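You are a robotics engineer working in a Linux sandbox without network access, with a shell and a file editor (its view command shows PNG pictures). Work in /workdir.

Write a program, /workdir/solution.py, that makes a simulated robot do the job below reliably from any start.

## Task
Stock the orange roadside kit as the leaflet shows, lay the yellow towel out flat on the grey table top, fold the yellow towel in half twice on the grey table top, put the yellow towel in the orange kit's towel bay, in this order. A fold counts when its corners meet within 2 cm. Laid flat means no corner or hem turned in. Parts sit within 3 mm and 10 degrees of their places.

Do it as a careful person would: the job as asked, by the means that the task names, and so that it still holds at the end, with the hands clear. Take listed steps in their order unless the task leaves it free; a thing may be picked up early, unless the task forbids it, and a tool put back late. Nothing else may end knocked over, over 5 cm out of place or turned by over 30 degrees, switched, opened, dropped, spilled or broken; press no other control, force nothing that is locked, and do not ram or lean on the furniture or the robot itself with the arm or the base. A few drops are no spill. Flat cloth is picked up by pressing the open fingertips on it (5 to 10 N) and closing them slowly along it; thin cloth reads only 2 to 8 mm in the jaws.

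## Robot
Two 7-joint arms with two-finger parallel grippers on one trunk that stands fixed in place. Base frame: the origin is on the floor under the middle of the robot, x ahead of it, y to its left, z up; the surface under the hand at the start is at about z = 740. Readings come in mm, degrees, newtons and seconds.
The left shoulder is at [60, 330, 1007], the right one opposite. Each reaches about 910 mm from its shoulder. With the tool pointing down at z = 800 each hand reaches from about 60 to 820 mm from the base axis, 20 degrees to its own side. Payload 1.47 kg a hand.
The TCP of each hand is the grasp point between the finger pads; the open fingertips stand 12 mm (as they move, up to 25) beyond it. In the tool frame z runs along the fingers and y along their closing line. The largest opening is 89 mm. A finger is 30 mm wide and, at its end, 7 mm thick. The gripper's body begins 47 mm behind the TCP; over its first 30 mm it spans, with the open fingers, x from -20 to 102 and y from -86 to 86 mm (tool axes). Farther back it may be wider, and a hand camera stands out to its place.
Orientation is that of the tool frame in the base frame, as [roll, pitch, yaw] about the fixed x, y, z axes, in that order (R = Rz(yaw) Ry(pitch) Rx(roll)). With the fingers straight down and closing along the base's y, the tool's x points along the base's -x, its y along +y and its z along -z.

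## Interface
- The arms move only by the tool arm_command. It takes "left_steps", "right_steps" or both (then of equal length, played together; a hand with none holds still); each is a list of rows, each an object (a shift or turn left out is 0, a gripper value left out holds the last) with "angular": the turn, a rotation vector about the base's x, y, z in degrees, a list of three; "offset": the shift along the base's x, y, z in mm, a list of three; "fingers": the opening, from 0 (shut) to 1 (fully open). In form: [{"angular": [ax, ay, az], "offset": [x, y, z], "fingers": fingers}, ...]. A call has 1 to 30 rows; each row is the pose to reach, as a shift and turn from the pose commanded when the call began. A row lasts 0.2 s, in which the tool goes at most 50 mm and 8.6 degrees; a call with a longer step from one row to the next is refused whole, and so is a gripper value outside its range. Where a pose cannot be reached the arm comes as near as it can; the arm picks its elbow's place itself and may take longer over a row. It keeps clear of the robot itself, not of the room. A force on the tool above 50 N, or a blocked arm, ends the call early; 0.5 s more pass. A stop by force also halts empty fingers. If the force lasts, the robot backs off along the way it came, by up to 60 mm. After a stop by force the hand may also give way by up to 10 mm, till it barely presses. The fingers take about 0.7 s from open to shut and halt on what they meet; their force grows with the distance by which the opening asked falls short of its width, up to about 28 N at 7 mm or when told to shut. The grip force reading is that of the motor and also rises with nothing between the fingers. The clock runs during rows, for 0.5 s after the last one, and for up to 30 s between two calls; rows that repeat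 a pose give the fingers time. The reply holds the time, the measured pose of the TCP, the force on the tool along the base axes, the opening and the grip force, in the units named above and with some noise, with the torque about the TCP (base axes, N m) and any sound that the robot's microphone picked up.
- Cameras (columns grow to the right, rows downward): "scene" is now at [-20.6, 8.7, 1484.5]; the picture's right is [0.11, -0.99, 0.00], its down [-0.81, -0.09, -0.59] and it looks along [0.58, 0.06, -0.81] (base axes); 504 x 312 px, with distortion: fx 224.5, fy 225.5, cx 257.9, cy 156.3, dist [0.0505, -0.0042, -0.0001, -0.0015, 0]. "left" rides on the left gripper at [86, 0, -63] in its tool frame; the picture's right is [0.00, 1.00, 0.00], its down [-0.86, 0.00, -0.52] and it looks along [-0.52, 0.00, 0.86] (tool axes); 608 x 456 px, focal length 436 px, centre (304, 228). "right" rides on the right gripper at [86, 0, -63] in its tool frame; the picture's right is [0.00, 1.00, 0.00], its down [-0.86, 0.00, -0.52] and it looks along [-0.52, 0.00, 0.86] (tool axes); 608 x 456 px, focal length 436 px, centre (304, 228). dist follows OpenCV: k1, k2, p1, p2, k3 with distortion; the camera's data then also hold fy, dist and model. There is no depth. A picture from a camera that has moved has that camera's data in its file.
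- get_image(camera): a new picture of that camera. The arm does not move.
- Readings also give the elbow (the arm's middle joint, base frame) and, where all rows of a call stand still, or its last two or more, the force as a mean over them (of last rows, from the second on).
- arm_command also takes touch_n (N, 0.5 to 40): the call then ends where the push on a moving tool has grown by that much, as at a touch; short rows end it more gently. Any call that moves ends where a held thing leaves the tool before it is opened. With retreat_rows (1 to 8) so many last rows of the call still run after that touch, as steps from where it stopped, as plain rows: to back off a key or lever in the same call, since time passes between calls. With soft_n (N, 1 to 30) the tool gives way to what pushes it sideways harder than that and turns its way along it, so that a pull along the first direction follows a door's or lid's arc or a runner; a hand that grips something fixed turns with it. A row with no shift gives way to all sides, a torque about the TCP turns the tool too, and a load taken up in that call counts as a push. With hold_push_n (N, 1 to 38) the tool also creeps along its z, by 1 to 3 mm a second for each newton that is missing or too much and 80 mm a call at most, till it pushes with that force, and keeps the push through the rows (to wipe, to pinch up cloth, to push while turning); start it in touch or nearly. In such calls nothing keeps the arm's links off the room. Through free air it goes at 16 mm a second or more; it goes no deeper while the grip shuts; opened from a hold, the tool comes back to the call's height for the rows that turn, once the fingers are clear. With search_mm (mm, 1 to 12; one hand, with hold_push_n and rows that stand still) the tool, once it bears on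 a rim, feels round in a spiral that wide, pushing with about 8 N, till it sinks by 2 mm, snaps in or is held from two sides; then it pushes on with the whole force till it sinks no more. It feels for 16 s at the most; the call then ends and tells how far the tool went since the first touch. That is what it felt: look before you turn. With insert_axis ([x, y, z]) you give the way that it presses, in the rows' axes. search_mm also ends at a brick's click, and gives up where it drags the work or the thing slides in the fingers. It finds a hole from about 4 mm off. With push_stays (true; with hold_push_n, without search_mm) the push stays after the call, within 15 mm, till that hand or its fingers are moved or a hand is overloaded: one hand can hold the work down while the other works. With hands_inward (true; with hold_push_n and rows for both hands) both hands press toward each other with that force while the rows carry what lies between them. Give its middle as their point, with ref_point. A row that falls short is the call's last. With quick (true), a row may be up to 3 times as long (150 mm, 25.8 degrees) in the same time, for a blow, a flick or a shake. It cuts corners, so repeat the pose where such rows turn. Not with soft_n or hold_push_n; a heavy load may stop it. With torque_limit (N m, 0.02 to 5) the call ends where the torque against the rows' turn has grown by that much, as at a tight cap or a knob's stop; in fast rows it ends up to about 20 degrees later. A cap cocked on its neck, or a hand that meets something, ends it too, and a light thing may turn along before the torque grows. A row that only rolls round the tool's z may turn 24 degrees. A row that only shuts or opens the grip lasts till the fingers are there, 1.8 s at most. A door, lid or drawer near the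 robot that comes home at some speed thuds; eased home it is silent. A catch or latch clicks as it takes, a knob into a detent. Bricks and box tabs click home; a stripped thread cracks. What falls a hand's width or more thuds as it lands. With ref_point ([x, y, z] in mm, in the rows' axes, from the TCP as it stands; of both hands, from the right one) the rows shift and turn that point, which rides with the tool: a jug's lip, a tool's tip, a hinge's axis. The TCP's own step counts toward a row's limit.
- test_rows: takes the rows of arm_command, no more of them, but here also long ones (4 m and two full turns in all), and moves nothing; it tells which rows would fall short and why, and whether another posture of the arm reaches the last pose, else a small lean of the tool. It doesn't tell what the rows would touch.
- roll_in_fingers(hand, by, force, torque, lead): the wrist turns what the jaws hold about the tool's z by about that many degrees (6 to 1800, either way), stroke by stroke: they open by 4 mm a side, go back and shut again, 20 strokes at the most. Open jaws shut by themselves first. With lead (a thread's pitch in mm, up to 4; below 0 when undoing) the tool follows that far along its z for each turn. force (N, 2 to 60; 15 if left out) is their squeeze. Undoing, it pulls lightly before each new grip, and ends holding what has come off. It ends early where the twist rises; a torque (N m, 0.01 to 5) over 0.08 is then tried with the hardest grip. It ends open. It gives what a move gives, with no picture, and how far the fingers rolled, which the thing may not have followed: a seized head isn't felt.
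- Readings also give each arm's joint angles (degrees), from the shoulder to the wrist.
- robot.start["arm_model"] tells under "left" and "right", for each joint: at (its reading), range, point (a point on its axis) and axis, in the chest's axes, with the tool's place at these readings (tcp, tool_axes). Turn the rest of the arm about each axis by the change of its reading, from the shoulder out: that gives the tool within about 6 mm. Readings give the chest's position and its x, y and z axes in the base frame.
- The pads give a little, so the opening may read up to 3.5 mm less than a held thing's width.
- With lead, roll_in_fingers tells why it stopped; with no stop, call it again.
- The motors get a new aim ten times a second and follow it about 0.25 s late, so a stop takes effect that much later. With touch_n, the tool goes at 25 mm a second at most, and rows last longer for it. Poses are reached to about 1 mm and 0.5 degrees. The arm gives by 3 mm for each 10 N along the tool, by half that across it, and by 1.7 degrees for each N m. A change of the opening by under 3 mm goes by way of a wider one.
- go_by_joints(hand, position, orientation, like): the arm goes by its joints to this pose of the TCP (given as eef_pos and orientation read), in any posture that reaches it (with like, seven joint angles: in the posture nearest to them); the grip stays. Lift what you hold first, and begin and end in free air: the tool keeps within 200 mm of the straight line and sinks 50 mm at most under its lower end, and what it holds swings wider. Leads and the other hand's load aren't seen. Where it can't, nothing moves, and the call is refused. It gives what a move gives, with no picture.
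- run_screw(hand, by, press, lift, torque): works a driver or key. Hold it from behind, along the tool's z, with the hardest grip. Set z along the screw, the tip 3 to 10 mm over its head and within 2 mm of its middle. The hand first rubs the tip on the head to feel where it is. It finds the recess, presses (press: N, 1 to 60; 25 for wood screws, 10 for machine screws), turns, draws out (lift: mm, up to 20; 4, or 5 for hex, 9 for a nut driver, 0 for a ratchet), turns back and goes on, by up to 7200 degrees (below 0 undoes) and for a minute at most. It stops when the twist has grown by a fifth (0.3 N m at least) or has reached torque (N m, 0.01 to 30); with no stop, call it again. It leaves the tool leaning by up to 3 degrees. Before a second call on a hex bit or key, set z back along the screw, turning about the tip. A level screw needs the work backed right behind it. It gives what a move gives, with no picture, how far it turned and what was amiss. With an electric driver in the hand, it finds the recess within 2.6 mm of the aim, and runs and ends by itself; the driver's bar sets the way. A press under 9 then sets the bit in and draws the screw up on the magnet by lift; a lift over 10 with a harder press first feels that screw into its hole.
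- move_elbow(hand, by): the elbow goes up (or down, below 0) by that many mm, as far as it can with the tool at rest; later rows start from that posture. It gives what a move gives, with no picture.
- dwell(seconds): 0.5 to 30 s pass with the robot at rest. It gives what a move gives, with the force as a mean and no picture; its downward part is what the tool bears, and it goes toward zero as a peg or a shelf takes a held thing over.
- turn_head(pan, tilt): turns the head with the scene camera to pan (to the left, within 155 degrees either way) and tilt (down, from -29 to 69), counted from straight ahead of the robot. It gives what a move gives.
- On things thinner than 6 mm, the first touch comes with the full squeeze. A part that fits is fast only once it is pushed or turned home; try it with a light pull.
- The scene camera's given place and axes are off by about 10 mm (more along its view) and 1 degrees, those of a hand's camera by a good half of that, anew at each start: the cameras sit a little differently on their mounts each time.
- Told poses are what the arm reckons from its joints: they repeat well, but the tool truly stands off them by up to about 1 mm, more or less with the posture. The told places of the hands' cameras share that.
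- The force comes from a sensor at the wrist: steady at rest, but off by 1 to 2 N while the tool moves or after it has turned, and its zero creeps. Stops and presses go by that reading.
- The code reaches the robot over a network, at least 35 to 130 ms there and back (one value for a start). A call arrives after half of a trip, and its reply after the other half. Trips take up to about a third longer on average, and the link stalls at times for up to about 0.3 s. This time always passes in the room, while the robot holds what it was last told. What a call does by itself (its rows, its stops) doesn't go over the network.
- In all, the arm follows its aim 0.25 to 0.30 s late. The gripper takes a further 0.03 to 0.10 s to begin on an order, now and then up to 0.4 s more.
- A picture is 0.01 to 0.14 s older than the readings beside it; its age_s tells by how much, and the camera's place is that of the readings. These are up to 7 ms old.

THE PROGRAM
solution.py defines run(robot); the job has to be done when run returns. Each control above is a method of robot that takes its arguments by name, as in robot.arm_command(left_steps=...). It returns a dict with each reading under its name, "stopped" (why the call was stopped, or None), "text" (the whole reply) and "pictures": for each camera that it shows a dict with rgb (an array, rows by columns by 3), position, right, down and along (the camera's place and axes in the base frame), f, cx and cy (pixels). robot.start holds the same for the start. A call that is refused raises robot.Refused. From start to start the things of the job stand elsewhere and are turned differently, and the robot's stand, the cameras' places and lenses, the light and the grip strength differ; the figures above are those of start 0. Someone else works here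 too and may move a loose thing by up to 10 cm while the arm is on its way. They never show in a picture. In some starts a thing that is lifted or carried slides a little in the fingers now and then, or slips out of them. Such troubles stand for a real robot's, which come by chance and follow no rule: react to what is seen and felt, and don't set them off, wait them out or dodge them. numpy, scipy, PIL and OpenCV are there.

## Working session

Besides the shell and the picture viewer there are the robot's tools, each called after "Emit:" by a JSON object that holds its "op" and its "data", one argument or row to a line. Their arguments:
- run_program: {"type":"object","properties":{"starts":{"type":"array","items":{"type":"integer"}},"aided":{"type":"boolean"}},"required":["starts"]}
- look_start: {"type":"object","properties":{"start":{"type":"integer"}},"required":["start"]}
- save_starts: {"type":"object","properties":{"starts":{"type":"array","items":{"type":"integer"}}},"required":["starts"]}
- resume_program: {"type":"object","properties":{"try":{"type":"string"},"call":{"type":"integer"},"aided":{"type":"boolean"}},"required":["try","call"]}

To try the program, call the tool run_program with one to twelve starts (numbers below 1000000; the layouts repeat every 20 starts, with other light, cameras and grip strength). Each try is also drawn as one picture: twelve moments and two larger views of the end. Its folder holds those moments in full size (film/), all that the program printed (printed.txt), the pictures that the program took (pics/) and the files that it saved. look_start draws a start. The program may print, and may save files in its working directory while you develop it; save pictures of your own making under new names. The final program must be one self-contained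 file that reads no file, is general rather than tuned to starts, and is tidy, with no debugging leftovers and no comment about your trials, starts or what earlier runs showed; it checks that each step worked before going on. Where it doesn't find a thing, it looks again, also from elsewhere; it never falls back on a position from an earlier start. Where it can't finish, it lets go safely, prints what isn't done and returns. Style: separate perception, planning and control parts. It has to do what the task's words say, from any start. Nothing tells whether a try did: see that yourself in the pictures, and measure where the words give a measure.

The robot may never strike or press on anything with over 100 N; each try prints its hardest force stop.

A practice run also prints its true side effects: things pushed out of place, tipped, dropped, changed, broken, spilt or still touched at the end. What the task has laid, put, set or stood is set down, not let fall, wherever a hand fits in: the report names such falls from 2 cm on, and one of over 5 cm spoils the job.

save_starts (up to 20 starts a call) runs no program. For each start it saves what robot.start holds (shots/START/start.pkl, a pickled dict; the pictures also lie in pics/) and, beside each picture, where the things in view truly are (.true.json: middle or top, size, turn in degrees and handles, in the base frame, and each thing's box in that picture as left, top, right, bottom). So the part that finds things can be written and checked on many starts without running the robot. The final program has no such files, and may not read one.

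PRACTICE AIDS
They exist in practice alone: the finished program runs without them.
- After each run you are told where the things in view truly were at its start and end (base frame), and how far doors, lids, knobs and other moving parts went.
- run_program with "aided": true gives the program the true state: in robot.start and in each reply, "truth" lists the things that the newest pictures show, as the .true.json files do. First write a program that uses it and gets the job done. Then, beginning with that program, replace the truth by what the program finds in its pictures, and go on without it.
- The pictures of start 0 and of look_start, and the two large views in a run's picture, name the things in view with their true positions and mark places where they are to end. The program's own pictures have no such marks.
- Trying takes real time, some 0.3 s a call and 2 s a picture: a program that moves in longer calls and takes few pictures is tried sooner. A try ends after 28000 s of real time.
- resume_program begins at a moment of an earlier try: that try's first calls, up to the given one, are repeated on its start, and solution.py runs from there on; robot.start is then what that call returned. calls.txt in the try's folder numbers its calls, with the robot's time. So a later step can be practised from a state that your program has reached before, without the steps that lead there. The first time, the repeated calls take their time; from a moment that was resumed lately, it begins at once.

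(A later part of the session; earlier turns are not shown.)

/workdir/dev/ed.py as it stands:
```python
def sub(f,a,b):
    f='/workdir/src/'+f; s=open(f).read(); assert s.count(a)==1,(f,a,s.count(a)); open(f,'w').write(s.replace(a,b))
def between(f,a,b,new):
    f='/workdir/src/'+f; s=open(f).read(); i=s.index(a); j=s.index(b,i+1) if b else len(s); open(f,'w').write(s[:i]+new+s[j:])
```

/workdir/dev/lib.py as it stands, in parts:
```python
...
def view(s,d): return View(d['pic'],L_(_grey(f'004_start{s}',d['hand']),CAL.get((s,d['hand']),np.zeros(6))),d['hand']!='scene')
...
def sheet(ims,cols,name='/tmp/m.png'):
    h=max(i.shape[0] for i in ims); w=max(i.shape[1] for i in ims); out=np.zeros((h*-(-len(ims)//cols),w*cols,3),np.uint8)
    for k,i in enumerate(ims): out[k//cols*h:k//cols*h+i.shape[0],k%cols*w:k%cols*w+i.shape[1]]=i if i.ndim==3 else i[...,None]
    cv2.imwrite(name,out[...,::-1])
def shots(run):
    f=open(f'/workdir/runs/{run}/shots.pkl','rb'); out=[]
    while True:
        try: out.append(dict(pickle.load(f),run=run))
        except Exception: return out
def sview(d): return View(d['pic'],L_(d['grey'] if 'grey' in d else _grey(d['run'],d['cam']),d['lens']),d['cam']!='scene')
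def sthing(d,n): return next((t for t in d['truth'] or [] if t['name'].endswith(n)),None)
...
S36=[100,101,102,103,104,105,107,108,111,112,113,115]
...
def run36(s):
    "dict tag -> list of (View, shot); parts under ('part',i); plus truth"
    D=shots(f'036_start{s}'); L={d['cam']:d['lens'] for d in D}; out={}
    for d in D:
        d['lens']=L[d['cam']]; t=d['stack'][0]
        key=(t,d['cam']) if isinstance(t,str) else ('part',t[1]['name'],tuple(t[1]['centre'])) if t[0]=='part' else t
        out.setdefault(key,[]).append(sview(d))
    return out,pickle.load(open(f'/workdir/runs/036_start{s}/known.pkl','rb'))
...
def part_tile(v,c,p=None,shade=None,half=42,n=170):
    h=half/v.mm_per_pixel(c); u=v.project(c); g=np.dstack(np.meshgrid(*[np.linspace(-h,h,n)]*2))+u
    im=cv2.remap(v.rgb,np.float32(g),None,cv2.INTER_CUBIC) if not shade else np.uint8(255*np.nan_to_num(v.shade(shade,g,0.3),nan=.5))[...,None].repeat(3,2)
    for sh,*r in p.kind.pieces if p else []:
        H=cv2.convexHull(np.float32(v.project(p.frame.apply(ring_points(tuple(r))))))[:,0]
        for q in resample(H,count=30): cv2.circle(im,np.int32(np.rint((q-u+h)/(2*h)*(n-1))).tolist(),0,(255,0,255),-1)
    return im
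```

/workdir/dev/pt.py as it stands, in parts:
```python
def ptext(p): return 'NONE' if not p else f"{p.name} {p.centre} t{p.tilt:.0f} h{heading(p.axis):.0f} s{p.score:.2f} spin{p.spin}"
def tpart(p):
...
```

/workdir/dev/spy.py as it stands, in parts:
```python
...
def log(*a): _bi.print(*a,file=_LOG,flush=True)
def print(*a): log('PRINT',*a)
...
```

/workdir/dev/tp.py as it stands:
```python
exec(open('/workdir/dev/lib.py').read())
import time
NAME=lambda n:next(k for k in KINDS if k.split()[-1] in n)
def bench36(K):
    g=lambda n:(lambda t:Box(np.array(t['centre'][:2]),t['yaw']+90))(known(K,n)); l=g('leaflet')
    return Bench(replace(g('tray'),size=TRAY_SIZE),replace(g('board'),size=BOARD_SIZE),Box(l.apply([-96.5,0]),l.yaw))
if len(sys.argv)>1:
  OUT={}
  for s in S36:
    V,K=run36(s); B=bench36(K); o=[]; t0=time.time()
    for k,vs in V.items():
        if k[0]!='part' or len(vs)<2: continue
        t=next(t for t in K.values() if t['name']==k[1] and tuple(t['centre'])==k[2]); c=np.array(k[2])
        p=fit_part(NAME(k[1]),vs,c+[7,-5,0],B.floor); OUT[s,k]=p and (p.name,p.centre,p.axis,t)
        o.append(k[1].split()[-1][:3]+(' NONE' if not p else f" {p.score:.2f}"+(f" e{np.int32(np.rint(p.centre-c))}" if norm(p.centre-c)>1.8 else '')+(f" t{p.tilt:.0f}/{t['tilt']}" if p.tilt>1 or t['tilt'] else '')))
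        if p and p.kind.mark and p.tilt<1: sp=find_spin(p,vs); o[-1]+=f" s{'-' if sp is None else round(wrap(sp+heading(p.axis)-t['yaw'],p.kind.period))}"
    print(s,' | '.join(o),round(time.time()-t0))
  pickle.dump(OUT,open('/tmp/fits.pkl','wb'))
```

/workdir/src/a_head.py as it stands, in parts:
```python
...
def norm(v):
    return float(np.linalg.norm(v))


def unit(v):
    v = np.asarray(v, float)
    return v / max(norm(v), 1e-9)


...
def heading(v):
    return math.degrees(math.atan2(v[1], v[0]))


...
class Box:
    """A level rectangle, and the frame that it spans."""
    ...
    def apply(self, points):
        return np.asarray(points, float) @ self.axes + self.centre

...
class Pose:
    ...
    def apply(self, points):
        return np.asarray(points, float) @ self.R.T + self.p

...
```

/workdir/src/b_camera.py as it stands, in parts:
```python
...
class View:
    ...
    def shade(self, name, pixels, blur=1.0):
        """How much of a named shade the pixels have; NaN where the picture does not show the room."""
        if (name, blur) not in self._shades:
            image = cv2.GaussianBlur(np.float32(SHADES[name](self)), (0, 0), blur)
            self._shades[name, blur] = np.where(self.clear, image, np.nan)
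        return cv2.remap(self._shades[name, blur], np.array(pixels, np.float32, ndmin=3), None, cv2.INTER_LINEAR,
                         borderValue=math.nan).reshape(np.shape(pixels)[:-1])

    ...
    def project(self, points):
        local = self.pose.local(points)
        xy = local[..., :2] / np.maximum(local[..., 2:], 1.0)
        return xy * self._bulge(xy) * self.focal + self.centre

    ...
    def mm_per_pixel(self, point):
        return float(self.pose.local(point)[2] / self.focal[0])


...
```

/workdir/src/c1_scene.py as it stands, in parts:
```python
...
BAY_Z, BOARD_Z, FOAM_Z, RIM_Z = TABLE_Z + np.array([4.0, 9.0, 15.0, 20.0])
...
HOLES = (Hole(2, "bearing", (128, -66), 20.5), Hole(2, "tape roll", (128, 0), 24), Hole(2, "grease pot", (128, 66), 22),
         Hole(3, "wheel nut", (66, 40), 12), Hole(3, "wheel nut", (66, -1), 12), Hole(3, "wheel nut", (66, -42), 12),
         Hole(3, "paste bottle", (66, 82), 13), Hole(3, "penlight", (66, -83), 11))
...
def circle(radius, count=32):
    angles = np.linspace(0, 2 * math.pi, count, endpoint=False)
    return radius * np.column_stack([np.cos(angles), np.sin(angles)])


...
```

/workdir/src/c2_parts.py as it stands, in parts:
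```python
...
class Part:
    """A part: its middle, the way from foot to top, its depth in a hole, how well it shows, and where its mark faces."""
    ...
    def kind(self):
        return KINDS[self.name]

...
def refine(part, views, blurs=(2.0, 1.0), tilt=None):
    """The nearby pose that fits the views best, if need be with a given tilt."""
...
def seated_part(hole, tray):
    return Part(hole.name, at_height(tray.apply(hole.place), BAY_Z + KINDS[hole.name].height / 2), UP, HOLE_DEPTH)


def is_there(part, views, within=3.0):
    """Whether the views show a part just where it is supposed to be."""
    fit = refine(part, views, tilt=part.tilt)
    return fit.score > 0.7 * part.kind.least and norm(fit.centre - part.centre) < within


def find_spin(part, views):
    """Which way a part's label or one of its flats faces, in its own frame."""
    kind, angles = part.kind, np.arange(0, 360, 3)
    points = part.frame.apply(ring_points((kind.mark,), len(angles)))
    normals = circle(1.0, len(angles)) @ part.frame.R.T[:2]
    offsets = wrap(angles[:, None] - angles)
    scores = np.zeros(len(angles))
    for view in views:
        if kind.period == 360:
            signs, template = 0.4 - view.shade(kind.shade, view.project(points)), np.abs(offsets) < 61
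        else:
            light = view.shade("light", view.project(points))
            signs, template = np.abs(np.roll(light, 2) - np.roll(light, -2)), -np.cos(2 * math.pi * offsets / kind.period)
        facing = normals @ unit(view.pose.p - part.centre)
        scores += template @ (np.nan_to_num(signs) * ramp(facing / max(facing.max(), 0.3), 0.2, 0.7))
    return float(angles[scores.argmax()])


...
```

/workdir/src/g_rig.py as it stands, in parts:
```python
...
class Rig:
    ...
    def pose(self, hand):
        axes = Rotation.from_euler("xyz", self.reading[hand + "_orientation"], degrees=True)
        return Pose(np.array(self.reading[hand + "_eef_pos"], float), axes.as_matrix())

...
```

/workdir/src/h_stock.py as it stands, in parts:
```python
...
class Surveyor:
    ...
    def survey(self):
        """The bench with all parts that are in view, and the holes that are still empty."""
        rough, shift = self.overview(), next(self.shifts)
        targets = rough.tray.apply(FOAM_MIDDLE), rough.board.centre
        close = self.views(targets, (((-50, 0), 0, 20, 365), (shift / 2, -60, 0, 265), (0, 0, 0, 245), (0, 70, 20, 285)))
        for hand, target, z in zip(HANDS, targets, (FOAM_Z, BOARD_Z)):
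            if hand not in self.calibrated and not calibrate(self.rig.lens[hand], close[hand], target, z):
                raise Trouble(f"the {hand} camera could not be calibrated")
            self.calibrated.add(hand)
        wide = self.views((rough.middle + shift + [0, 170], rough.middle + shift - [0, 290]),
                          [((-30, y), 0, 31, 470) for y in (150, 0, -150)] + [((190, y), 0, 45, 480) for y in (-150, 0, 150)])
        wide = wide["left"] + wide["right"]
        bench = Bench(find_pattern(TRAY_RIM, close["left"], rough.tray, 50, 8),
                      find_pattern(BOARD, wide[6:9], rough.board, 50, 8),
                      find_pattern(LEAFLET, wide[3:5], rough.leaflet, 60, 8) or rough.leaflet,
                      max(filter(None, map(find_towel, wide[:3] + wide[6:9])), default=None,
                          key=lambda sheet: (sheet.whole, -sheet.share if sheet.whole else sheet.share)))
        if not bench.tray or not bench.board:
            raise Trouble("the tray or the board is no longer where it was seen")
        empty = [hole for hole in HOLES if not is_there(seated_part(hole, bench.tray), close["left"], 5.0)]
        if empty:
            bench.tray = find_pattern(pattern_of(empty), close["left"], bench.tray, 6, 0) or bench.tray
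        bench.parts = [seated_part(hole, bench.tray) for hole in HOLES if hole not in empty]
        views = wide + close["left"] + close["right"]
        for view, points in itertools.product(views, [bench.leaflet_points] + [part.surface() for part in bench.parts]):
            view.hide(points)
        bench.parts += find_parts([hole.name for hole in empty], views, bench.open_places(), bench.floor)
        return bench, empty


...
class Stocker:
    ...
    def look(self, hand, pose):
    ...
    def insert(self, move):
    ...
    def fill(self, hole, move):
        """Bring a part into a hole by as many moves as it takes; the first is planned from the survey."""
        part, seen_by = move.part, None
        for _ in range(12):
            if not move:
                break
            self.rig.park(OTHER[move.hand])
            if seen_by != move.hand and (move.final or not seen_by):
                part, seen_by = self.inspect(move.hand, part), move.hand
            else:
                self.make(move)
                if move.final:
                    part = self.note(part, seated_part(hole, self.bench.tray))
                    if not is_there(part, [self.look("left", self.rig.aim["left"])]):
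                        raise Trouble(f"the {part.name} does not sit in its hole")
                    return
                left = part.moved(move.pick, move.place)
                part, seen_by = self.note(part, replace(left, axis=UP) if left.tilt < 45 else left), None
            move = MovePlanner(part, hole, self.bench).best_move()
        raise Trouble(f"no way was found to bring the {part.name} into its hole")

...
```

Emit:
{"op": "run_program", "data": {
  "starts": [120,123,131,135],
  "aided": true
}}

```text
start 120: the program ran to its end; ended at 509 s after 350 calls; force stops 0; side effects: none; picture: runs/038_start120/film.png
truly, at the start (base frame, mm): green grease pot middle [673.0, -283.0, 767.0], turned 30.0 degrees; red tape roll middle [464.0, -199.0, 758.0], turned 11.0 degrees; spare wheel bearing middle [334.0, -290.0, 750.0], turned -174.0 degrees; yellow paste bottle middle [550.0, -302.0, 783.0], turned -95.0 degrees; gold wheel nut middle [775.0, -177.0, 755.0], turned 112.0 degrees; gold wheel nut middle [632.0, -88.0, 755.0], turned 89.0 degrees; gold wheel nut middle [570.0, -98.0, 755.0], turned -173.0 degrees; blue penlight middle [369.0, -116.0, 778.0], turned -95.0 degrees; yellow towel middle [479.0, 120.0, 756.0], its own corners [[511.0, 234.0, 741.0], [587.0, 104.0, 741.0], [525.0, 56.0, 760.0], [407.0, 116.0, 743.0]], 35% lying open; grey table top top [670.0, 95.0, 740.0], turned -90.0 degrees; orange kit's towel bay top [457.0, 405.0, 744.0], turned -90.0 degrees; spares board middle [529.0, -247.0, 744.0], turned -89.0 degrees; orange kit tray middle [522.0, 405.0, 750.0], turned -90.0 degrees; roadside kit leaflet middle [806.0, 91.0, 873.0], turned -90.0 degrees
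truly, at the end (base frame, mm): green grease pot middle [651.0, 470.0, 762.0], turned -87.0 degrees; red tape roll middle [651.0, 404.0, 753.0], turned 70.0 degrees; spare wheel bearing middle [334.0, -290.0, 750.0], turned -174.0 degrees; yellow paste bottle middle [550.0, -302.0, 783.0], turned -95.0 degrees; gold wheel nut middle [775.0, -177.0, 755.0], turned 112.0 degrees; gold wheel nut middle [632.0, -88.0, 755.0], turned 89.0 degrees; gold wheel nut middle [588.0, 444.0, 759.0], turned -91.0 degrees; blue penlight middle [369.0, -116.0, 778.0], turned -95.0 degrees; yellow towel middle [479.0, 120.0, 756.0], its own corners [[511.0, 234.0, 741.0], [587.0, 104.0, 741.0], [525.0, 56.0, 760.0], [407.0, 116.0, 743.0]], 35% lying open; grey table top top [670.0, 95.0, 740.0], turned -90.0 degrees; orange kit's towel bay top [457.0, 405.0, 744.0], turned -90.0 degrees; spares board middle [529.0, -247.0, 744.0], turned -89.0 degrees; roadside kit leaflet middle [806.0, 91.0, 873.0], turned -90.0 degrees; orange kit tray middle [522.0, 405.0, 750.0], turned -90.0 degrees

start 123: the program ran to its end; ended at 486 s after 328 calls; force stops 0; side effects: none; picture: runs/038_start123/film.png
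truly, at the start (base frame, mm): green grease pot middle [360.0, -131.0, 767.0], turned -153.0 degrees; red tape roll middle [735.0, -154.0, 749.0], turned 143.0 degrees; spare wheel bearing middle [548.0, -105.0, 755.0], turned -11.0 degrees; yellow paste bottle middle [380.0, -61.0, 774.0], turned -9.0 degrees; gold wheel nut middle [333.0, -30.0, 755.0], turned 85.0 degrees; gold wheel nut middle [669.0, -310.0, 755.0], turned -129.0 degrees; gold wheel nut middle [354.0, -320.0, 750.0], turned 3.0 degrees; blue penlight middle [458.0, -239.0, 787.0], turned 174.0 degrees; yellow towel middle [480.0, 109.0, 756.0], its own corners [[562.0, 193.0, 741.0], [574.0, 42.0, 741.0], [484.0, 6.0, 750.0], [382.0, 143.0, 741.0]], 37% lying open; grey table top top [620.0, 95.0, 740.0], turned -90.0 degrees; orange kit's towel bay top [407.0, 405.0, 744.0], turned -90.0 degrees; spares board middle [460.0, -205.0, 744.0], turned -90.0 degrees; orange kit tray middle [472.0, 405.0, 750.0], turned -90.0 degrees
truly, at the end (base frame, mm): green grease pot middle [360.0, -131.0, 767.0], turned -153.0 degrees; red tape roll middle [588.0, -52.0, 749.0], turned 155.0 degrees; spare wheel bearing middle [561.0, -89.0, 750.0], turned -24.0 degrees; yellow paste bottle middle [380.0, -61.0, 774.0], turned -9.0 degrees; gold wheel nut middle [333.0, -30.0, 755.0], turned 85.0 degrees; gold wheel nut middle [669.0, -310.0, 755.0], turned -129.0 degrees; gold wheel nut middle [354.0, -320.0, 750.0], turned 3.0 degrees; blue penlight middle [458.0, -239.0, 787.0], turned 174.0 degrees; yellow towel middle [480.0, 109.0, 756.0], its own corners [[562.0, 193.0, 741.0], [574.0, 42.0, 741.0], [484.0, 6.0, 750.0], [382.0, 143.0, 741.0]], 37% lying open; grey table top top [620.0, 95.0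, 740.0], turned -90.0 degrees; orange kit's towel bay top [407.0, 405.0, 744.0], turned -90.0 degrees; spares board middle [460.0, -205.0, 744.0], turned -90.0 degrees; roadside kit leaflet middle [818.0, 168.0, 873.0], turned -80.0 degrees

start 131: the program ran to its end; ended at 640 s after 419 calls; force stops 0; side effects: none; picture: runs/038_start131/film.png
truly, at the start (base frame, mm): green grease pot middle [728.0, -222.0, 758.0], turned -143.0 degrees; red tape roll middle [525.0, -259.0, 758.0], turned 175.0 degrees; spare wheel bearing middle [372.0, -404.0, 750.0], turned -124.0 degrees; yellow paste bottle middle [527.0, -357.0, 752.0], turned -175.0 degrees; gold wheel nut middle [577.0, -397.0, 755.0], turned -158.0 degrees; gold wheel nut middle [566.0, -156.0, 764.0], turned 19.0 degrees; gold wheel nut middle [526.0, -174.0, 764.0], turned 87.0 degrees; blue penlight middle [444.0, -119.0, 778.0], turned 112.0 degrees; yellow towel middle [589.0, -6.0, 754.0], its own corners [[638.0, 92.0, 741.0], [696.0, -49.0, 741.0], [629.0, -96.0, 749.0], [512.0, -25.0, 741.0]], 39% lying open; grey table top top [670.0, 45.0, 740.0], turned -90.0 degrees; orange kit's towel bay top [457.0, 355.0, 744.0], turned -90.0 degrees; spares board middle [531.0, -237.0, 744.0], turned -85.0 degrees; orange kit tray middle [522.0, 355.0, 750.0], turned -90.0 degrees
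truly, at the end (base frame, mm): green grease pot middle [650.0, 422.0, 762.0], turned -90.0 degrees; red tape roll middle [650.0, 355.0, 753.0], turned -124.0 degrees; spare wheel bearing middle [372.0, -404.0, 750.0], turned -124.0 degrees; yellow paste bottle middle [527.0, -357.0, 752.0], turned -175.0 degrees; gold wheel nut middle [588.0, 313.0, 759.0], turned 150.0 degrees; gold wheel nut middle [587.0, 396.0, 759.0], turned 135.0 degrees; gold wheel nut middle [588.0, 354.0, 759.0], turned -150.0 degrees; blue penlight middle [588.0, 271.0, 782.0], turned 157.0 degrees; yellow towel middle [589.0, -6.0, 754.0], its own corners [[638.0, 92.0, 741.0], [696.0, -49.0, 741.0], [629.0, -96.0, 749.0], [512.0, -25.0, 741.0]], 39% lying open; orange kit's towel bay top [457.0, 355.0, 744.0], turned -90.0 degrees; orange kit tray middle [522.0, 355.0, 750.0], turned -90.0 degrees; roadside kit leaflet middle [874.0, 142.0, 873.0], turned -98.0 degrees; spares board middle [531.0, -237.0, 744.0], turned -85.0 degrees

start 135: the program ran to its end; ended at 683 s after 446 calls; force stops 0; side effects: none; picture: runs/038_start135/film.png
truly, at the start (base frame, mm): green grease pot middle [728.0, -286.0, 758.0], turned 99.0 degrees; red tape roll middle [436.0, -338.0, 758.0], turned 113.0 degrees; spare wheel bearing middle [600.0, -206.0, 750.0], turned -63.0 degrees; yellow paste bottle middle [257.0, -499.0, 774.0], turned -3.0 degrees; gold wheel nut middle [327.0, -320.0, 764.0], turned 64.0 degrees; gold wheel nut middle [317.0, -477.0, 755.0], turned 76.0 degrees; gold wheel nut middle [218.0, -292.0, 750.0], turned 104.0 degrees; blue penlight middle [432.0, -247.0, 787.0], turned -47.0 degrees; yellow towel middle [436.0, -56.0, 754.0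], its own corners [[478.0, 52.0, 741.0], [542.0, -93.0, 741.0], [471.0, -147.0, 741.0], [361.0, -81.0, 741.0]], 37% lying open; grey table top top [570.0, -55.0, 740.0], turned -90.0 degrees; orange kit's towel bay top [357.0, 255.0, 744.0], turned -90.0 degrees; spares board middle [397.0, -319.0, 744.0], turned -97.0 degrees; orange kit tray middle [422.0, 255.0, 750.0], turned -90.0 degrees; roadside kit leaflet middle [762.0, -8.0, 873.0], turned -93.0 degrees
truly, at the end (base frame, mm): green grease pot middle [551.0, 321.0, 762.0], turned -90.0 degrees; red tape roll middle [550.0, 255.0, 753.0], turned -144.0 degrees; spare wheel bearing middle [600.0, -206.0, 750.0], turned -63.0 degrees; yellow paste bottle middle [488.0, 337.0, 778.0], turned -90.0 degrees; gold wheel nut middle [488.0, 294.0, 759.0], turned 150.0 degrees; gold wheel nut middle [488.0, 255.0, 759.0], turned 90.0 degrees; gold wheel nut middle [218.0, -292.0, 750.0], turned 104.0 degrees; blue penlight middle [488.0, 171.0, 782.0], turned -2.0 degrees; yellow towel middle [436.0, -56.0, 754.0], its own corners [[478.0, 52.0, 741.0], [542.0, -93.0, 741.0], [471.0, -147.0, 741.0], [361.0, -81.0, 741.0]], 37% lying open; grey table top top [570.0, -55.0, 740.0], turned -90.0 degrees; orange kit's towel bay top [357.0, 255.0, 744.0], turned -90.0 degrees; orange kit tray middle [422.0, 255.0, 750.0], turned -90.0 degrees; spares board middle [397.0, -319.0, 744.0], turned -97.0 degrees
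```

```bash
cd /workdir; cat > dev/pl.py <<'E'
"pl.py RUNDIR [from to] : compact log; without range only the marks"
import sys,re
L=open(f'/workdir/runs/{sys.argv[1]}/log.txt').read().splitlines(); a,b=map(int,sys.argv[2:4]) if len(sys.argv)>3 else (0,0); n=0
for l in L:
    m=re.match(r'  # (\d+)',l)
    if m: n=int(m[1])
    if b:
        if a<=n<=b: print(re.sub(r' M\[.*?\]| o\[.*?\]','',l)[:260])
    elif re.match(r'PRINT|MOVE',l) or 'STOP' in l and 'touch' not in l or 'reach' in l: print(n,l[:170] if not m else l[-150:])
E
for s in 120 123 131 135; do echo == $s; grep PRINT runs/038_start$s/log.txt; done; grep -h -A9 "^< survey" runs/038_start120/log.txt | head -10; grep -h "THERE.*bearing" runs/038_start1*/log.txt | head -20
```

```text
== 120
PRINT the tape roll does not sit in its hole
PRINT the grease pot does not sit in its hole
PRINT the wheel nut does not sit in its hole
PRINT the wheel nut is no longer where it was seen
PRINT the wheel nut is no longer where it was seen
PRINT the wheel nut is no longer where it was seen
== 123
PRINT the fingers met something beside the tape roll
PRINT the fingers met something beside the tape roll
PRINT the fingers met something beside the tape roll
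PRINT the fingers met something beside the tape roll
PRINT the fingers met something beside the tape roll
PRINT the fingers met something beside the tape roll
== 131
PRINT the tape roll does not sit in its hole
PRINT the grease pot does not sit in its hole
PRINT the wheel nut does not sit in its hole
PRINT the wheel nut does not sit in its hole
PRINT the wheel nut does not sit in its hole
PRINT the penlight does not sit in its hole
== 135
PRINT the tape roll does not sit in its hole
PRINT the grease pot does not sit in its hole
PRINT the wheel nut does not sit in its hole
PRINT the wheel nut does not sit in its hole
PRINT the penlight does not sit in its hole
PRINT no wheel nut is within reach
< survey @ 36 tray [522.8 405.3] -0.4 board [ 529.7 -248.7] 1.1 leaf [710.2  91.4] -0.6 SHEET c[477.3 107.8] yaw -35.5 size[125.  180.9] share 0.322 over 39.7 gaps[ 3.6 16.6  8.5 -0.3] whole True EMPTY 7
   S paste bottle [ 550.8 -303.4  782.1] t0 h0 s0.62 spinNone
   S penlight [ 369.3 -118.9  778.1] t0 h0 s0.45 spinNone
   S grease pot [ 674.  -282.6  767.6] t0 h0 s0.69 spinNone
   S tape roll [ 463.1 -200.4  757.2] t0 h0 s0.70 spinNone
   S wheel nut [630.7 -88.9 754.2] t9 h-112 s0.54 spinNone
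   S wheel nut [ 568.6 -100.6  756.7] t0 h0 s0.55 spinNone
   S wheel nut [ 775.9 -177.7  754.7] t9 h172 s0.62 spinNone
  # 37 arm 56.7 108 r p[379.5,-520.1,1039.7] F[0.1,0.4,-0.2] w88.8 M[0.01,0.12,0.08] o[-179.5,0.0,-30.7] j[9,-25,-33,125,-13,76,12]  
> inspect:left
THERE True bearing 4 11.0 0.34 [ 1.   1.2 -0.9] 
THERE True bearing 4 11.0 0.36 [1.  1.2 0.3] 
THERE True bearing 4 11.0 0.35 [1.2 1.4 0.5] 
THERE True bearing 4 11.0 0.34 [ 1.2  1.3 -0.4] 
THERE True bearing 4 11.0 0.35 [1.2 1.5 0.8] 
THERE True bearing 4 11.0 0.35 [0.9 1.4 0.4] 
THERE True bearing 4 11.0 0.38 [ 0.5  1.2 -0.3] 
THERE True bearing 4 11.0 0.36 [ 1.   1.2 -0.4] 
THERE True bearing 4 11.0 0.37 [ 1.   1.4 -0.3] 
THERE True bearing 4 11.0 0.38 [ 0.2  1.5 -0.6] 
THERE True bearing 4 11.0 0.37 [-0.   1.1 -0.4] 
THERE True bearing 4 11.0 0.38 [1.  1.2 0.1] 
THERE True bearing 4 11.0 0.35 [ 1.   1.5 -2.4] 
THERE True bearing 4 11.0 0.36 [2.  0.7 1.2] 
THERE True bearing 4 11.0 0.33 [-0.2  0.4 -1.6] 
THERE True bearing 4 11.0 0.35 [ 1.5  1.  -0.1] 
THERE True bearing 4 11.0 0.35 [1.9 1.2 0.2] 
THERE True bearing 4 11.0 0.33 [ 0.   1.  -1.3] 
THERE True bearing 4 11.0 0.36 [ 1.4  0.5 -0.2] 
THERE True bearing 4 11.0 0.37 [ 1.5  1.  -0.6] 
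```

```bash
cd /workdir && grep -h "THERE [A-Za-z]* [a-z ]* 1 " runs/038_start1*/log.txt | sort -k3,4 | cut -c7-130; grep -h "THERE.* 4 11" runs/038_start1*/log.txt | grep -v bearing | awk '{k=$2" "$3; for(i=1;i<=NF;i++) if($i=="11.0") s=$(i+1); a[k]=a[k]" "s} END{for(k in a) print k,a[k]}' | sort | cut -c1-250; grep -h "PATTERN orange 1 (4" runs/038_start1*/log.txt | cut -c30- | head -20
```

```text
False grease pot 1 11.0 0.67 [-2.7  2.1  6. ]  TRUE e[0.2 0.5 0.5] t0 y-87.0
False grease pot 1 11.0 0.72 [2.2 1.5 2. ]  TRUE e[-0.7 -0.4  0.5] t0 y-90.0
False grease pot 1 11.0 0.75 [ 3.  -2.   4.6]  TRUE e[-0.8 -0.   0.5] t0 y-90.0
True grease pot 1 0.0 0.71 [-0.1 -0.2 -0.1]  TRUE e[ 1.  -1.1  0. ] t0 y30.0
True grease pot 1 0.0 0.72 [ 0.3 -0.1  1.3]  TRUE e[-0.5 -0.4  0.9] t0 y-143.0
True grease pot 1 0.0 0.72 [-0.2  0.1 -0.6]  TRUE e[ 0.2 -0.9 -0.6] t0 y-159.0
True grease pot 1 0.0 0.74 [ 0.5 -0.9  1.1]  TRUE e[ 0.8 -0.6  0.8] t0 y99.0
True grease pot 1 0.0 0.74 [ 2.  -0.5  1.8]  TRUE e[0.4 0.1 0.3] t0 y48.0
True grease pot 1 0.0 0.75 [ 0.6 -0.3  0.6]  TRUE e[ 0.2  0.  -0.4] t0 y-112.0
True paste bottle 1 0.0 0.64 [-0.2 -0.3 -0.1]  TRUE e[ 0.2 -0.3  0.3] t0 y-3.0
True paste bottle 1 0.0 0.70 [-0.2 -0.1  0.1]  TRUE e[-0.4 -0.2  0. ] t0 y99.0
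True paste bottle 1 11.0 0.56 [-0.   2.1  1.5]  TRUE e[ 0.1 -0.7  0. ] t0 y-90.0
False penlight 1 11.0 0.71 [ 2.9 -0.6  4.4]  TRUE e[-0.   1.5  0. ] t0 y157.0
False penlight 1 11.0 0.78 [ 1.9 -1.5  2.8]  TRUE e[-0.1  0.3  0. ] t0 y-2.0
True penlight 1 0.0 0.58 [ 1.  -0.6  1.9]  TRUE e[0.7 0.2 1. ] t0 y112.0
True penlight 1 0.0 0.71 [-0.5 -0.6 -0.2]  TRUE e[0.7 0.1 0.4] t0 y-47.0
False tape roll 1 11.0 0.77 [ 3.7 -0.1  6.5]  TRUE e[-0.3  0.9  0.5] t0 y-124.0
False tape roll 1 11.0 0.78 [ 3.1 -1.2  4.9]  TRUE e[ 0.2 -0.5  0.5] t0 y-144.0
False tape roll 1 11.0 0.79 [ 3.9 -0.1  5.7]  TRUE e[-0.2  0.4  0.5] t0 y70.0
True tape roll 1 0.0 0.66 [-0.2  0.2  0. ]  TRUE e[-0.2 -0.3  0.1] t0 y175.0
True tape roll 1 0.0 0.71 [-0.1  0.3  0.1]  TRUE e[ 0.5 -0.8 -0.2] t0 y113.0
True tape roll 1 0.0 0.72 [0.7 0.9 1.2]  TRUE e[-1.1 -0.2  0.5] t0 y143.0
True tape roll 1 0.0 0.73 [-0.3 -0.1  0. ]  TRUE e[0.4 0.2 0.1] t0 y11.0
True tape roll 1 0.0 0.75 [ 0.3 -0.4  1.1]  TRUE e[ 0.4 -0.5  0.5] t0 y155.0
True tape roll 1 0.0 0.76 [ 0.3 -0.6  1.3]  TRUE e[ 0.7 -0.7  0.3] t0 y154.0
True tape roll 1 0.0 0.76 [ 0.4 -0.7  1.3]  TRUE e[0.5 0.1 0.4] t0 y156.0
True tape roll 1 0.0 0.76 [ 0.5 -0.7  0.6]  TRUE e[ 0.8 -0.1  0.7] t0 y156.0
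True tape roll 1 0.0 0.77 [ 0.  -0.7  0.5]  TRUE e[ 1.  -0.4  0.5] t0 y155.0
True tape roll 1 0.0 0.78 [-0.  -0.6  0.5]  TRUE e[ 0.9 -0.4  0.7] t0 y155.0
True tape roll 1 0.0 0.79 [ 0.2 -0.9  1.3]  TRUE e[-0.4 -0.1  0.1] t0 y-175.0
True tape roll 1 0.0 0.79 [ 0.8 -0.   1.1]  TRUE e[0.3 0.8 0.5] t0 y-154.0
False wheel nut 1 0.0 0.65 [-2.9 -1.5 -6.4]  TRUE e[ 0.  -1.3  0.1] t0 y89.0
False wheel nut 1 0.0 0.66 [-3.3 -1.3 -6.7]  TRUE e[ 0.6 -1.1  1.1] t0 y89.0
False wheel nut 1 0.0 0.66 [-3.3 -1.6 -6.9]  TRUE e[ 0.5 -1.2  0.9] t0 y89.0
False wheel nut 1 11.0 0.62 [2.8 1.1 6.9]  TRUE e[0.8 0.9 0.5] t0 y-91.0
False wheel nut 1 11.0 0.68 [-0.3 -6.1 10.5]  TRUE e[ 0.3 -1.1  0.5] t0 y90.0
False wheel nut 1 11.0 0.70 [0.1 3.4 7.1]  TRUE e[-0.5  0.6  0.5] t0 y-150.0
False wheel nut 1 11.0 0.71 [3.8 1.6 7.1]  TRUE e[ 0.3 -0.4  0.5] t0 y135.0
False wheel nut 1 11.0 0.73 [ 1.  -4.1  8.3]  TRUE e[-0.3  0.4  0.5] t0 y150.0
False wheel nut 1 11.0 0.73 [ 1.9 -1.5  3. ]  TRUE e[0.2 0.6 0.5] t0 y150.0
True wheel nut 1 0.0 0.59 [-0.7 -1.9  3.9]  TRUE e[0.4 0.6 1.4] t0 y19.0
True wheel nut 1 0.0 0.65 [-1.   1.1 -2.8]  TRUE e[ 0.4 -0.7  0.9] t0 y-173.0
True wheel nut 1 0.0 0.65 [-1.9  0.3 -3.1]  TRUE e[0.7 0.6 1.1] t0 y-119.0
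True wheel nut 1 0.0 0.66 [-0.3 -0.2 -0.6]  TRUE e[ 1.  -0.9  0.6] t0 y76.0
True wheel nut 1 0.0 0.66 [-1.8 -0.2 -3.2]  TRUE e[ 0.2 -0.6  0.9] t0 y-158.0
True wheel nut 1 0.0 0.67 [-1.3  0.7 -3.4]  TRUE e[-0.2 -0.2  0.6] t0 y148.0
True wheel nut 1 0.0 0.69 [ 1.1 -0.   2.9]  TRUE e[ 1. -0.  1.] t0 y87.0
True wheel nut 1 0.0 0.70 [-1.2  2.  -3.6]  TRUE e[-0.2 -0.6  0.4] t0 y117.0
True wheel nut 1 0.0 0.74 [ 1.8 -0.1  3.3]  TRUE e[ 0.8 -0.8  0.8] t0 y64.0
False grease  0.00 0.00 0.00 0.00 0.00 0.00 0.00 0.00 0.00 0.00 0.00 0.00
False paste  0.01 0.01 0.02 0.01 0.01 0.02 0.01 0.01 0.01 0.01 0.02 0.00 0.01 0.01 0.02 0.01 0.01 0.01 0.01 0.01 -0.00 0.01 0.01
False penlight  0.03 0.03 0.03 0.02 0.03 0.02 0.02 0.02 0.03 0.05 0.02 0.02 0.02 0.02 0.03 0.02 0.02 0.02 0.02 0.02 0.01 0.01 0.02
False tape  0.07 0.07 0.06 0.07 0.07 0.07 0.06 0.07 0.07
False wheel  0.00 0.00 0.00 0.00 0.00 0.00 0.00 0.00 0.00 0.00 0.00 0.00 0.00 0.00 0.00 0.00 0.00 0.00 0.00 0.00 0.00 0.00 0.00 0.00 0.00 0.00 0.00 0.00 0.00 0.00 0.00 0.00 0.00 0.00 0.00 0.00 0.00 0.00 0.00 0.00 0.00 0.00 0.00 0.00 0.00 0.00 0.00 0.
True grease  0.59 0.56 0.58 0.57 0.51 0.51 0.51 0.52 0.54 0.54 0.54 0.53
True paste  0.58
True penlight  0.57
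True tape  0.62 0.62 0.61 0.63 0.60 0.59 0.58 0.58 0.58 0.59 0.58 0.57 0.59 0.58 0.59
True wheel  0.64 0.65 0.65 0.56 0.56 0.62 0.57 0.64 0.63 0.65 0.65 0.66 0.64 0.65
 [521.6 405.3] d[-1.2 -0. ] -0.3 s0.37 s00.26
 [521.6 405.3] d[-1.3  0. ] 0.4 s0.21 s00.11
 [521.1 405.2] d[-1.5 -0.2] -0.4 s0.32 s00.33
 [521.1 354.9] d[-0.6 -0.3] 0.3 s0.28 s00.31
 [523.2 359. ] d[1.7 3.7] 0.5 s0.20 s00.06
 [520.2 355.7] d[-1.3  0.4] 0.4 s0.31 s00.26
 [520.7 350.8] d[-0.9 -4.5] 1.2 s0.20 s00.14
 [521.2 353.4] d[-0.3 -1.7] 0.3 s0.33 s00.17
 [520.3 355.3] d[-1.3  0.2] 0.4 s0.25 s00.29
 [420.8 254. ] d[-1.5 -0.7] -0.0 s0.28 s00.12
 [423.2 257.1] d[1.  2.1] 0.5 s0.23 s00.23
 [421.4 257.8] d[-0.8  3.1] -1.0 s0.17 s00.20
 [420.8 258.1] d[-1.5  3.2] -0.3 s0.28 s00.10
 [421.7 254.7] d[-0.4  0.3] -0.0 s0.29 s00.31
 [421.3 254.4] d[-0.7 -0. ] -0.2 s0.33 s00.41
```

```bash
cd /workdir && grep -h "< *feel_down\|searc=" runs/038_start1*/log.txt | sed 's/ M\[.*j\[[^]]*\]//' | cut -c1-250 | awk '{printf "%s ; ",$0}' | sed 's/<* feel_down://g'; echo; python3 dev/pl.py 038_start123 | head -8; grep -h "^< inspect" runs/038_start123/log.txt | head -3
```

```text
left:3 @ 57 -0.3 ; right:12 @ 117 0.1 ; left:3 @ 141 10.0 ;   # 142 arm 244.5 373 l p[650.4,470.1,785.0] F[-0.1,0.0,-0.2] w43.2 hold_=6.7 searc=5.0 STOP stopped in row 3 (left hand): it sank and bears again, or is held from two sides; the commanded pose is now the measured one {'the left tool went since the f ; left:3 @ 198 -0.3 ; right:12 @ 54 -0.1 ; right:12 @ 51 -0.5 ; left:3 @ 71 -0.3 ; right:12 @ 131 0.9 ; left:3 @ 151 0.5 ; left:3 @ 209 -0.2 ; left:3 @ 265 0.1 ; right:12 @ 330 0.3 ; left:3 @ 353 -0.1 ; left:3 @ 415 0.5 ; right:12 @ 52 -1.3 ; left:3 @ 72 -0.6 ; right:12 @ 128 0.3 ; left:3 @ 149 0.0 ; right:12 @ 203 -0.1 ; left:3 @ 224 -0.5 ;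 right:12 @ 278 -0.2 ; left:3 @ 301 -0.2 ; right:12 @ 360 0.5 ; left:3 @ 385 -0.2 ; left:3 @ 408 0.6 ; 
43 MOVE right tape roll [ 733.9 -154.2  770.7] y15 l0 r0 -> [572.3 -71.4 770.7] y27 l0 r-0 
64 MOVE left tape roll [574.  -70.4 770.7] y-45 l0 r-7 -> [600.3 404.8 778.7] y15 l0 r7 FINAL
71 PRINT the fingers met something beside the tape roll
112 MOVE left tape roll [574.9 -69.4 770.8] y-45 l0 r-7 -> [600.4 404.8 778.7] y15 l0 r7 FINAL
122 PRINT the fingers met something beside the tape roll
164 MOVE left tape roll [576.7 -66.7 770.5] y-45 l0 r-7 -> [600.2 404.9 778.7] y15 l0 r7 FINAL
174 PRINT the fingers met something beside the tape roll
215 MOVE left tape roll [580.5 -62.9 770.6] y-30 l0 r7 -> [600.2 404.9 778.7] y15 l0 r7 FINAL
< inspect:right @ 43 tape roll [ 733.9 -154.2  749.5] t0 h0 s0.65 spinNone TRUE e[-1.1 -0.2  0.5] t0 y143.0
< inspect:left @ 64 tape roll [574.  -70.4 749.5] t0 h0 s0.64 spinNone TRUE e[ 1.  -0.4  0.5] t0 y155.0
< inspect:left @ 112 tape roll [574.9 -69.4 749.7] t0 h0 s0.65 spinNone TRUE e[ 0.9 -0.4  0.7] t0 y155.0
```

```bash
cd /workdir && grep -h "   S wheel nut" runs/038_start135/log.txt | sort | head -8; cat > /tmp/e1.py <<'E'
exec(open('/workdir/dev/ed.py').read())
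f='c2_parts.py'
between(f,'def is_there','def find_spin','''def is_there(part, views, within=3.0):
    """Whether the views show a part just where it is supposed to be."""
    fit = refine(part, views, tilt=part.tilt)
    return fit.score > 0.7 * part.kind.least and all(
        norm(np.cross(fit.centre - part.centre, unit(part.centre - view.pose.p))) < within for view in views)


def is_filled(hole, tray, views, within=3.0):
    """Whether the views show the hole's part in it, and not the tray's orange floor."""
    floor = np.insert(tray.apply(hole.place + circle(0.6 * hole.radius)), 2, BAY_Z + 4, axis=1)
    bare = np.mean([np.nan_to_num(view.shade("orange", view.project(floor))) for view in views])
    BARE.append(bare)
    return bare < 0.5 and is_there(seated_part(hole, tray), views, within)


BARE = []


''')
f='h_stock.py'
sub(f,'is_there(seated_part(hole, bench.tray), close["left"], 5.0)','is_filled(hole, bench.tray, close["left"], 5.0)')
sub(f,'is_there(part, [self.look("left", self.rig.aim["left"])])','is_filled(hole, self.bench.tray, [self.look("left", self.rig.aim["left"])])')
E
python3 /tmp/e1.py
cat > /tmp/t.py <<'E'
import sys; sys.argv=sys.argv[:1]
exec(open('/workdir/dev/tp.py').read())
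for s in S36:
    V,K=run36(s); B=bench36(K); BARE.clear(); [is_filled(h,B.tray,V['cal','left']) for h in HOLES]; print(s,np.int32(np.array(BARE)*100),end=' ')
D=shots('038_start135'); sc=[i for i,d in enumerate(D) if d['cam']=='scene'][-1]; vs=[sview(d) for d in D[sc+1:sc+21]]
t=sthing(D[sc],'tray'); BARE.clear(); print([is_filled(h,Box(np.array(t['centre'][:2]),0),vs[0:8:2]) for h in HOLES],np.int32(np.array(BARE)*100))
sheet([cv2.resize(v.rgb,(304,228)) for v in vs],4)
E
python3 /tmp/t.py
```

```text
   S wheel nut [ 219.2 -293.1  747.7] t90 h13 s0.66 spinNone
   S wheel nut [ 219.5 -292.7  748.7] t90 h13 s0.66 spinNone
   S wheel nut [ 219.6 -293.   749. ] t90 h14 s0.68 spinNone
   S wheel nut [ 219.9 -292.9  749.2] t90 h14 s0.68 spinNone
   S wheel nut [ 220.1 -292.8  749.2] t90 h13 s0.68 spinNone
   S wheel nut [ 221.  -293.3  752.1] t76 h12 s0.75 spinNone
   S wheel nut [ 318.7 -478.6  755.8] t7 h44 s0.60 spinNone
   S wheel nut [ 318.8 -478.9  755.4] t0 h0 s0.56 spinNone
100 [90 95 92 53 59 58 53 47] 101 [97 98 98 74 78 79 79 67] 102 [97 99 99 74 78 79 74 73] 103 [98 99 99 78 85 81 78 72] 104 [98 99 99 74 76 76 78 70] 105 [97 99 98 76 79 82 78 72] 107 [97 99 99 72 75 76 76 70] 108 [96 98 98 77 81 76 79 65] 111 [98 99 99 73 75 77 76 73] 112 [98 99 99 72 79 81 76 71] 113 [96 98 99 74 78 76 80 66] 115 [97 99 99 67 69 71 68 67] [np.False_, True, True, True, True, np.False_, True, True] [96 36  0  7 13 78 13  0]
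```

View /tmp/m.png

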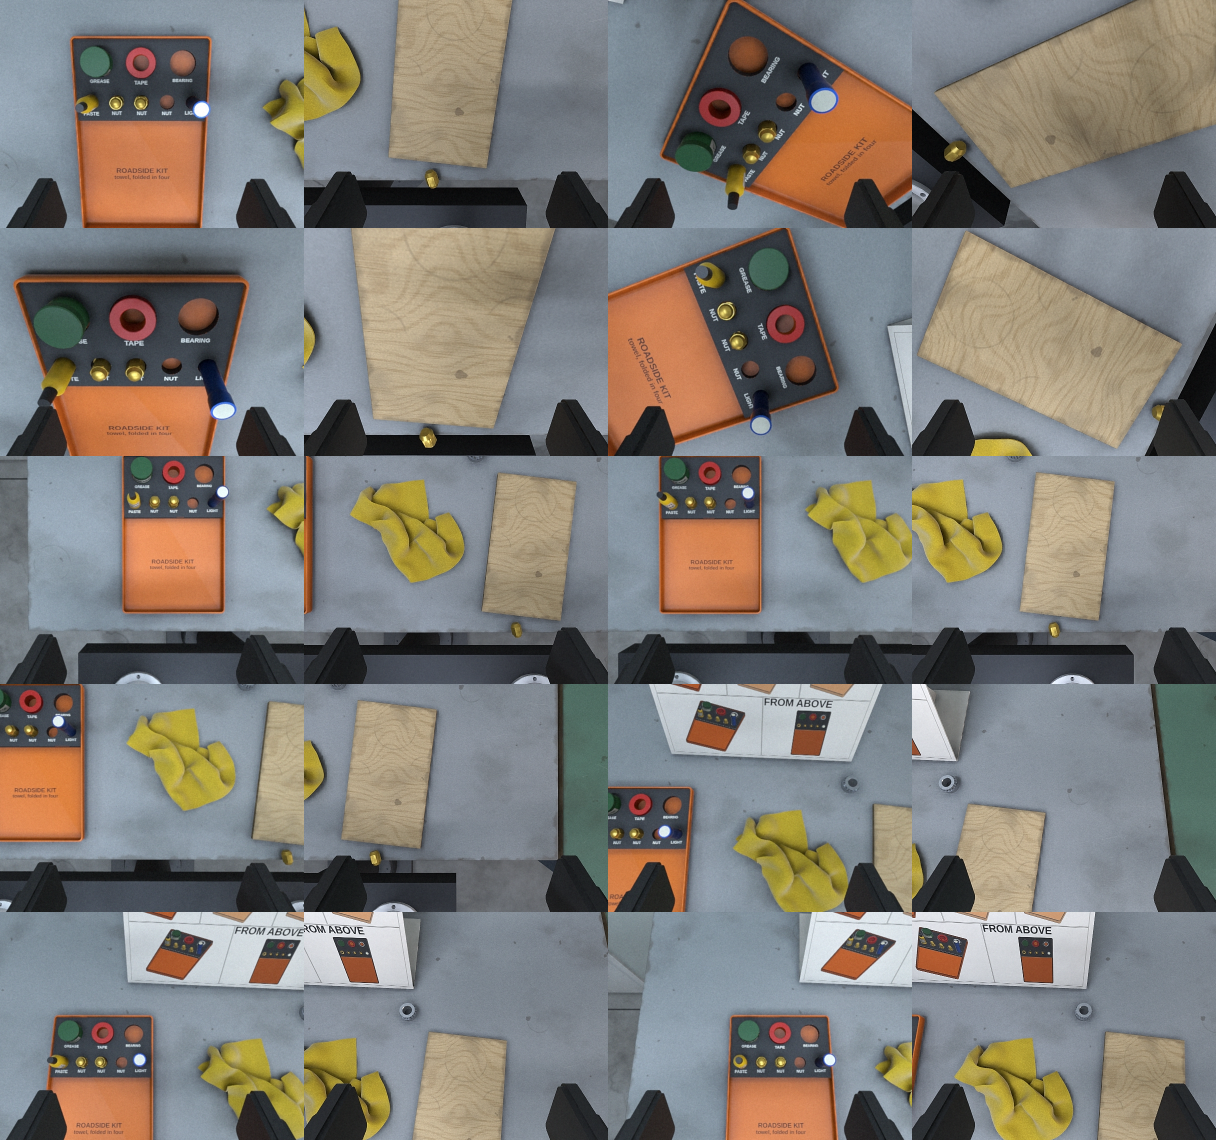

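```bash
cd /workdir && cat > /tmp/t.py <<'E'
import sys; sys.argv=sys.argv[:1]
exec(open('/workdir/dev/tp.py').read())
OUT=pickle.load(open('/tmp/fits.pkl','rb')); ims=[]
for (s,k),f in OUT.items():
    if 'nut' not in k[1] or not f: continue
    V,K=run36(s); p=Part(*f[:3]); t=90*round(p.tilt/90)
    a=refine(p,V[k],tilt=t); b=refine(replace(p,axis=-p.axis),V[k],tilt=180-t)
    print(s,t,f'{a.score-b.score:.3f}',f'h{heading(p.axis):.0f}' if t else '',end=' | ')
    if t or s in(100,111):
        for v in V[k]:
            im=part_tile(v,p.centre,None,half=21,n=170); u=v.project(p.centre+p.axis*19)-v.project(p.centre); cv2.circle(im,np.int32(85+u*v.mm_per_pixel(p.centre)/21*85).tolist(),3,(255,0,0),-1); ims.append(im)
sheet(ims[0::3]+ims[1::3]+ims[2::3],len(ims)//3)
E
python3 /tmp/t.py
```

```text
100 0 0.054  | 100 0 0.052  | 101 0 0.015  | 101 0 0.027  | 102 0 0.005  | 102 0 0.014  | 102 0 0.057  | 103 0 0.023  | 103 0 0.024  | 103 90 -0.008 h89 | 104 0 0.028  | 104 0 0.055  | 104 0 0.047  | 105 90 0.052 h-11 | 105 0 0.020  | 105 0 0.034  | 107 0 0.064  | 107 0 0.008  | 107 0 0.016  | 108 90 0.049 h-95 | 108 0 0.002  | 108 0 0.002  | 111 0 -0.005  | 111 0 0.035  | 111 0 0.035  | 112 0 0.033  | 112 0 0.027  | 112 90 0.051 h175 | 113 0 0.001  | 113 0 0.007  | 113 0 0.017  | 115 0 0.051  | 115 90 0.037 h-167 | 115 0 0.014  | 
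```

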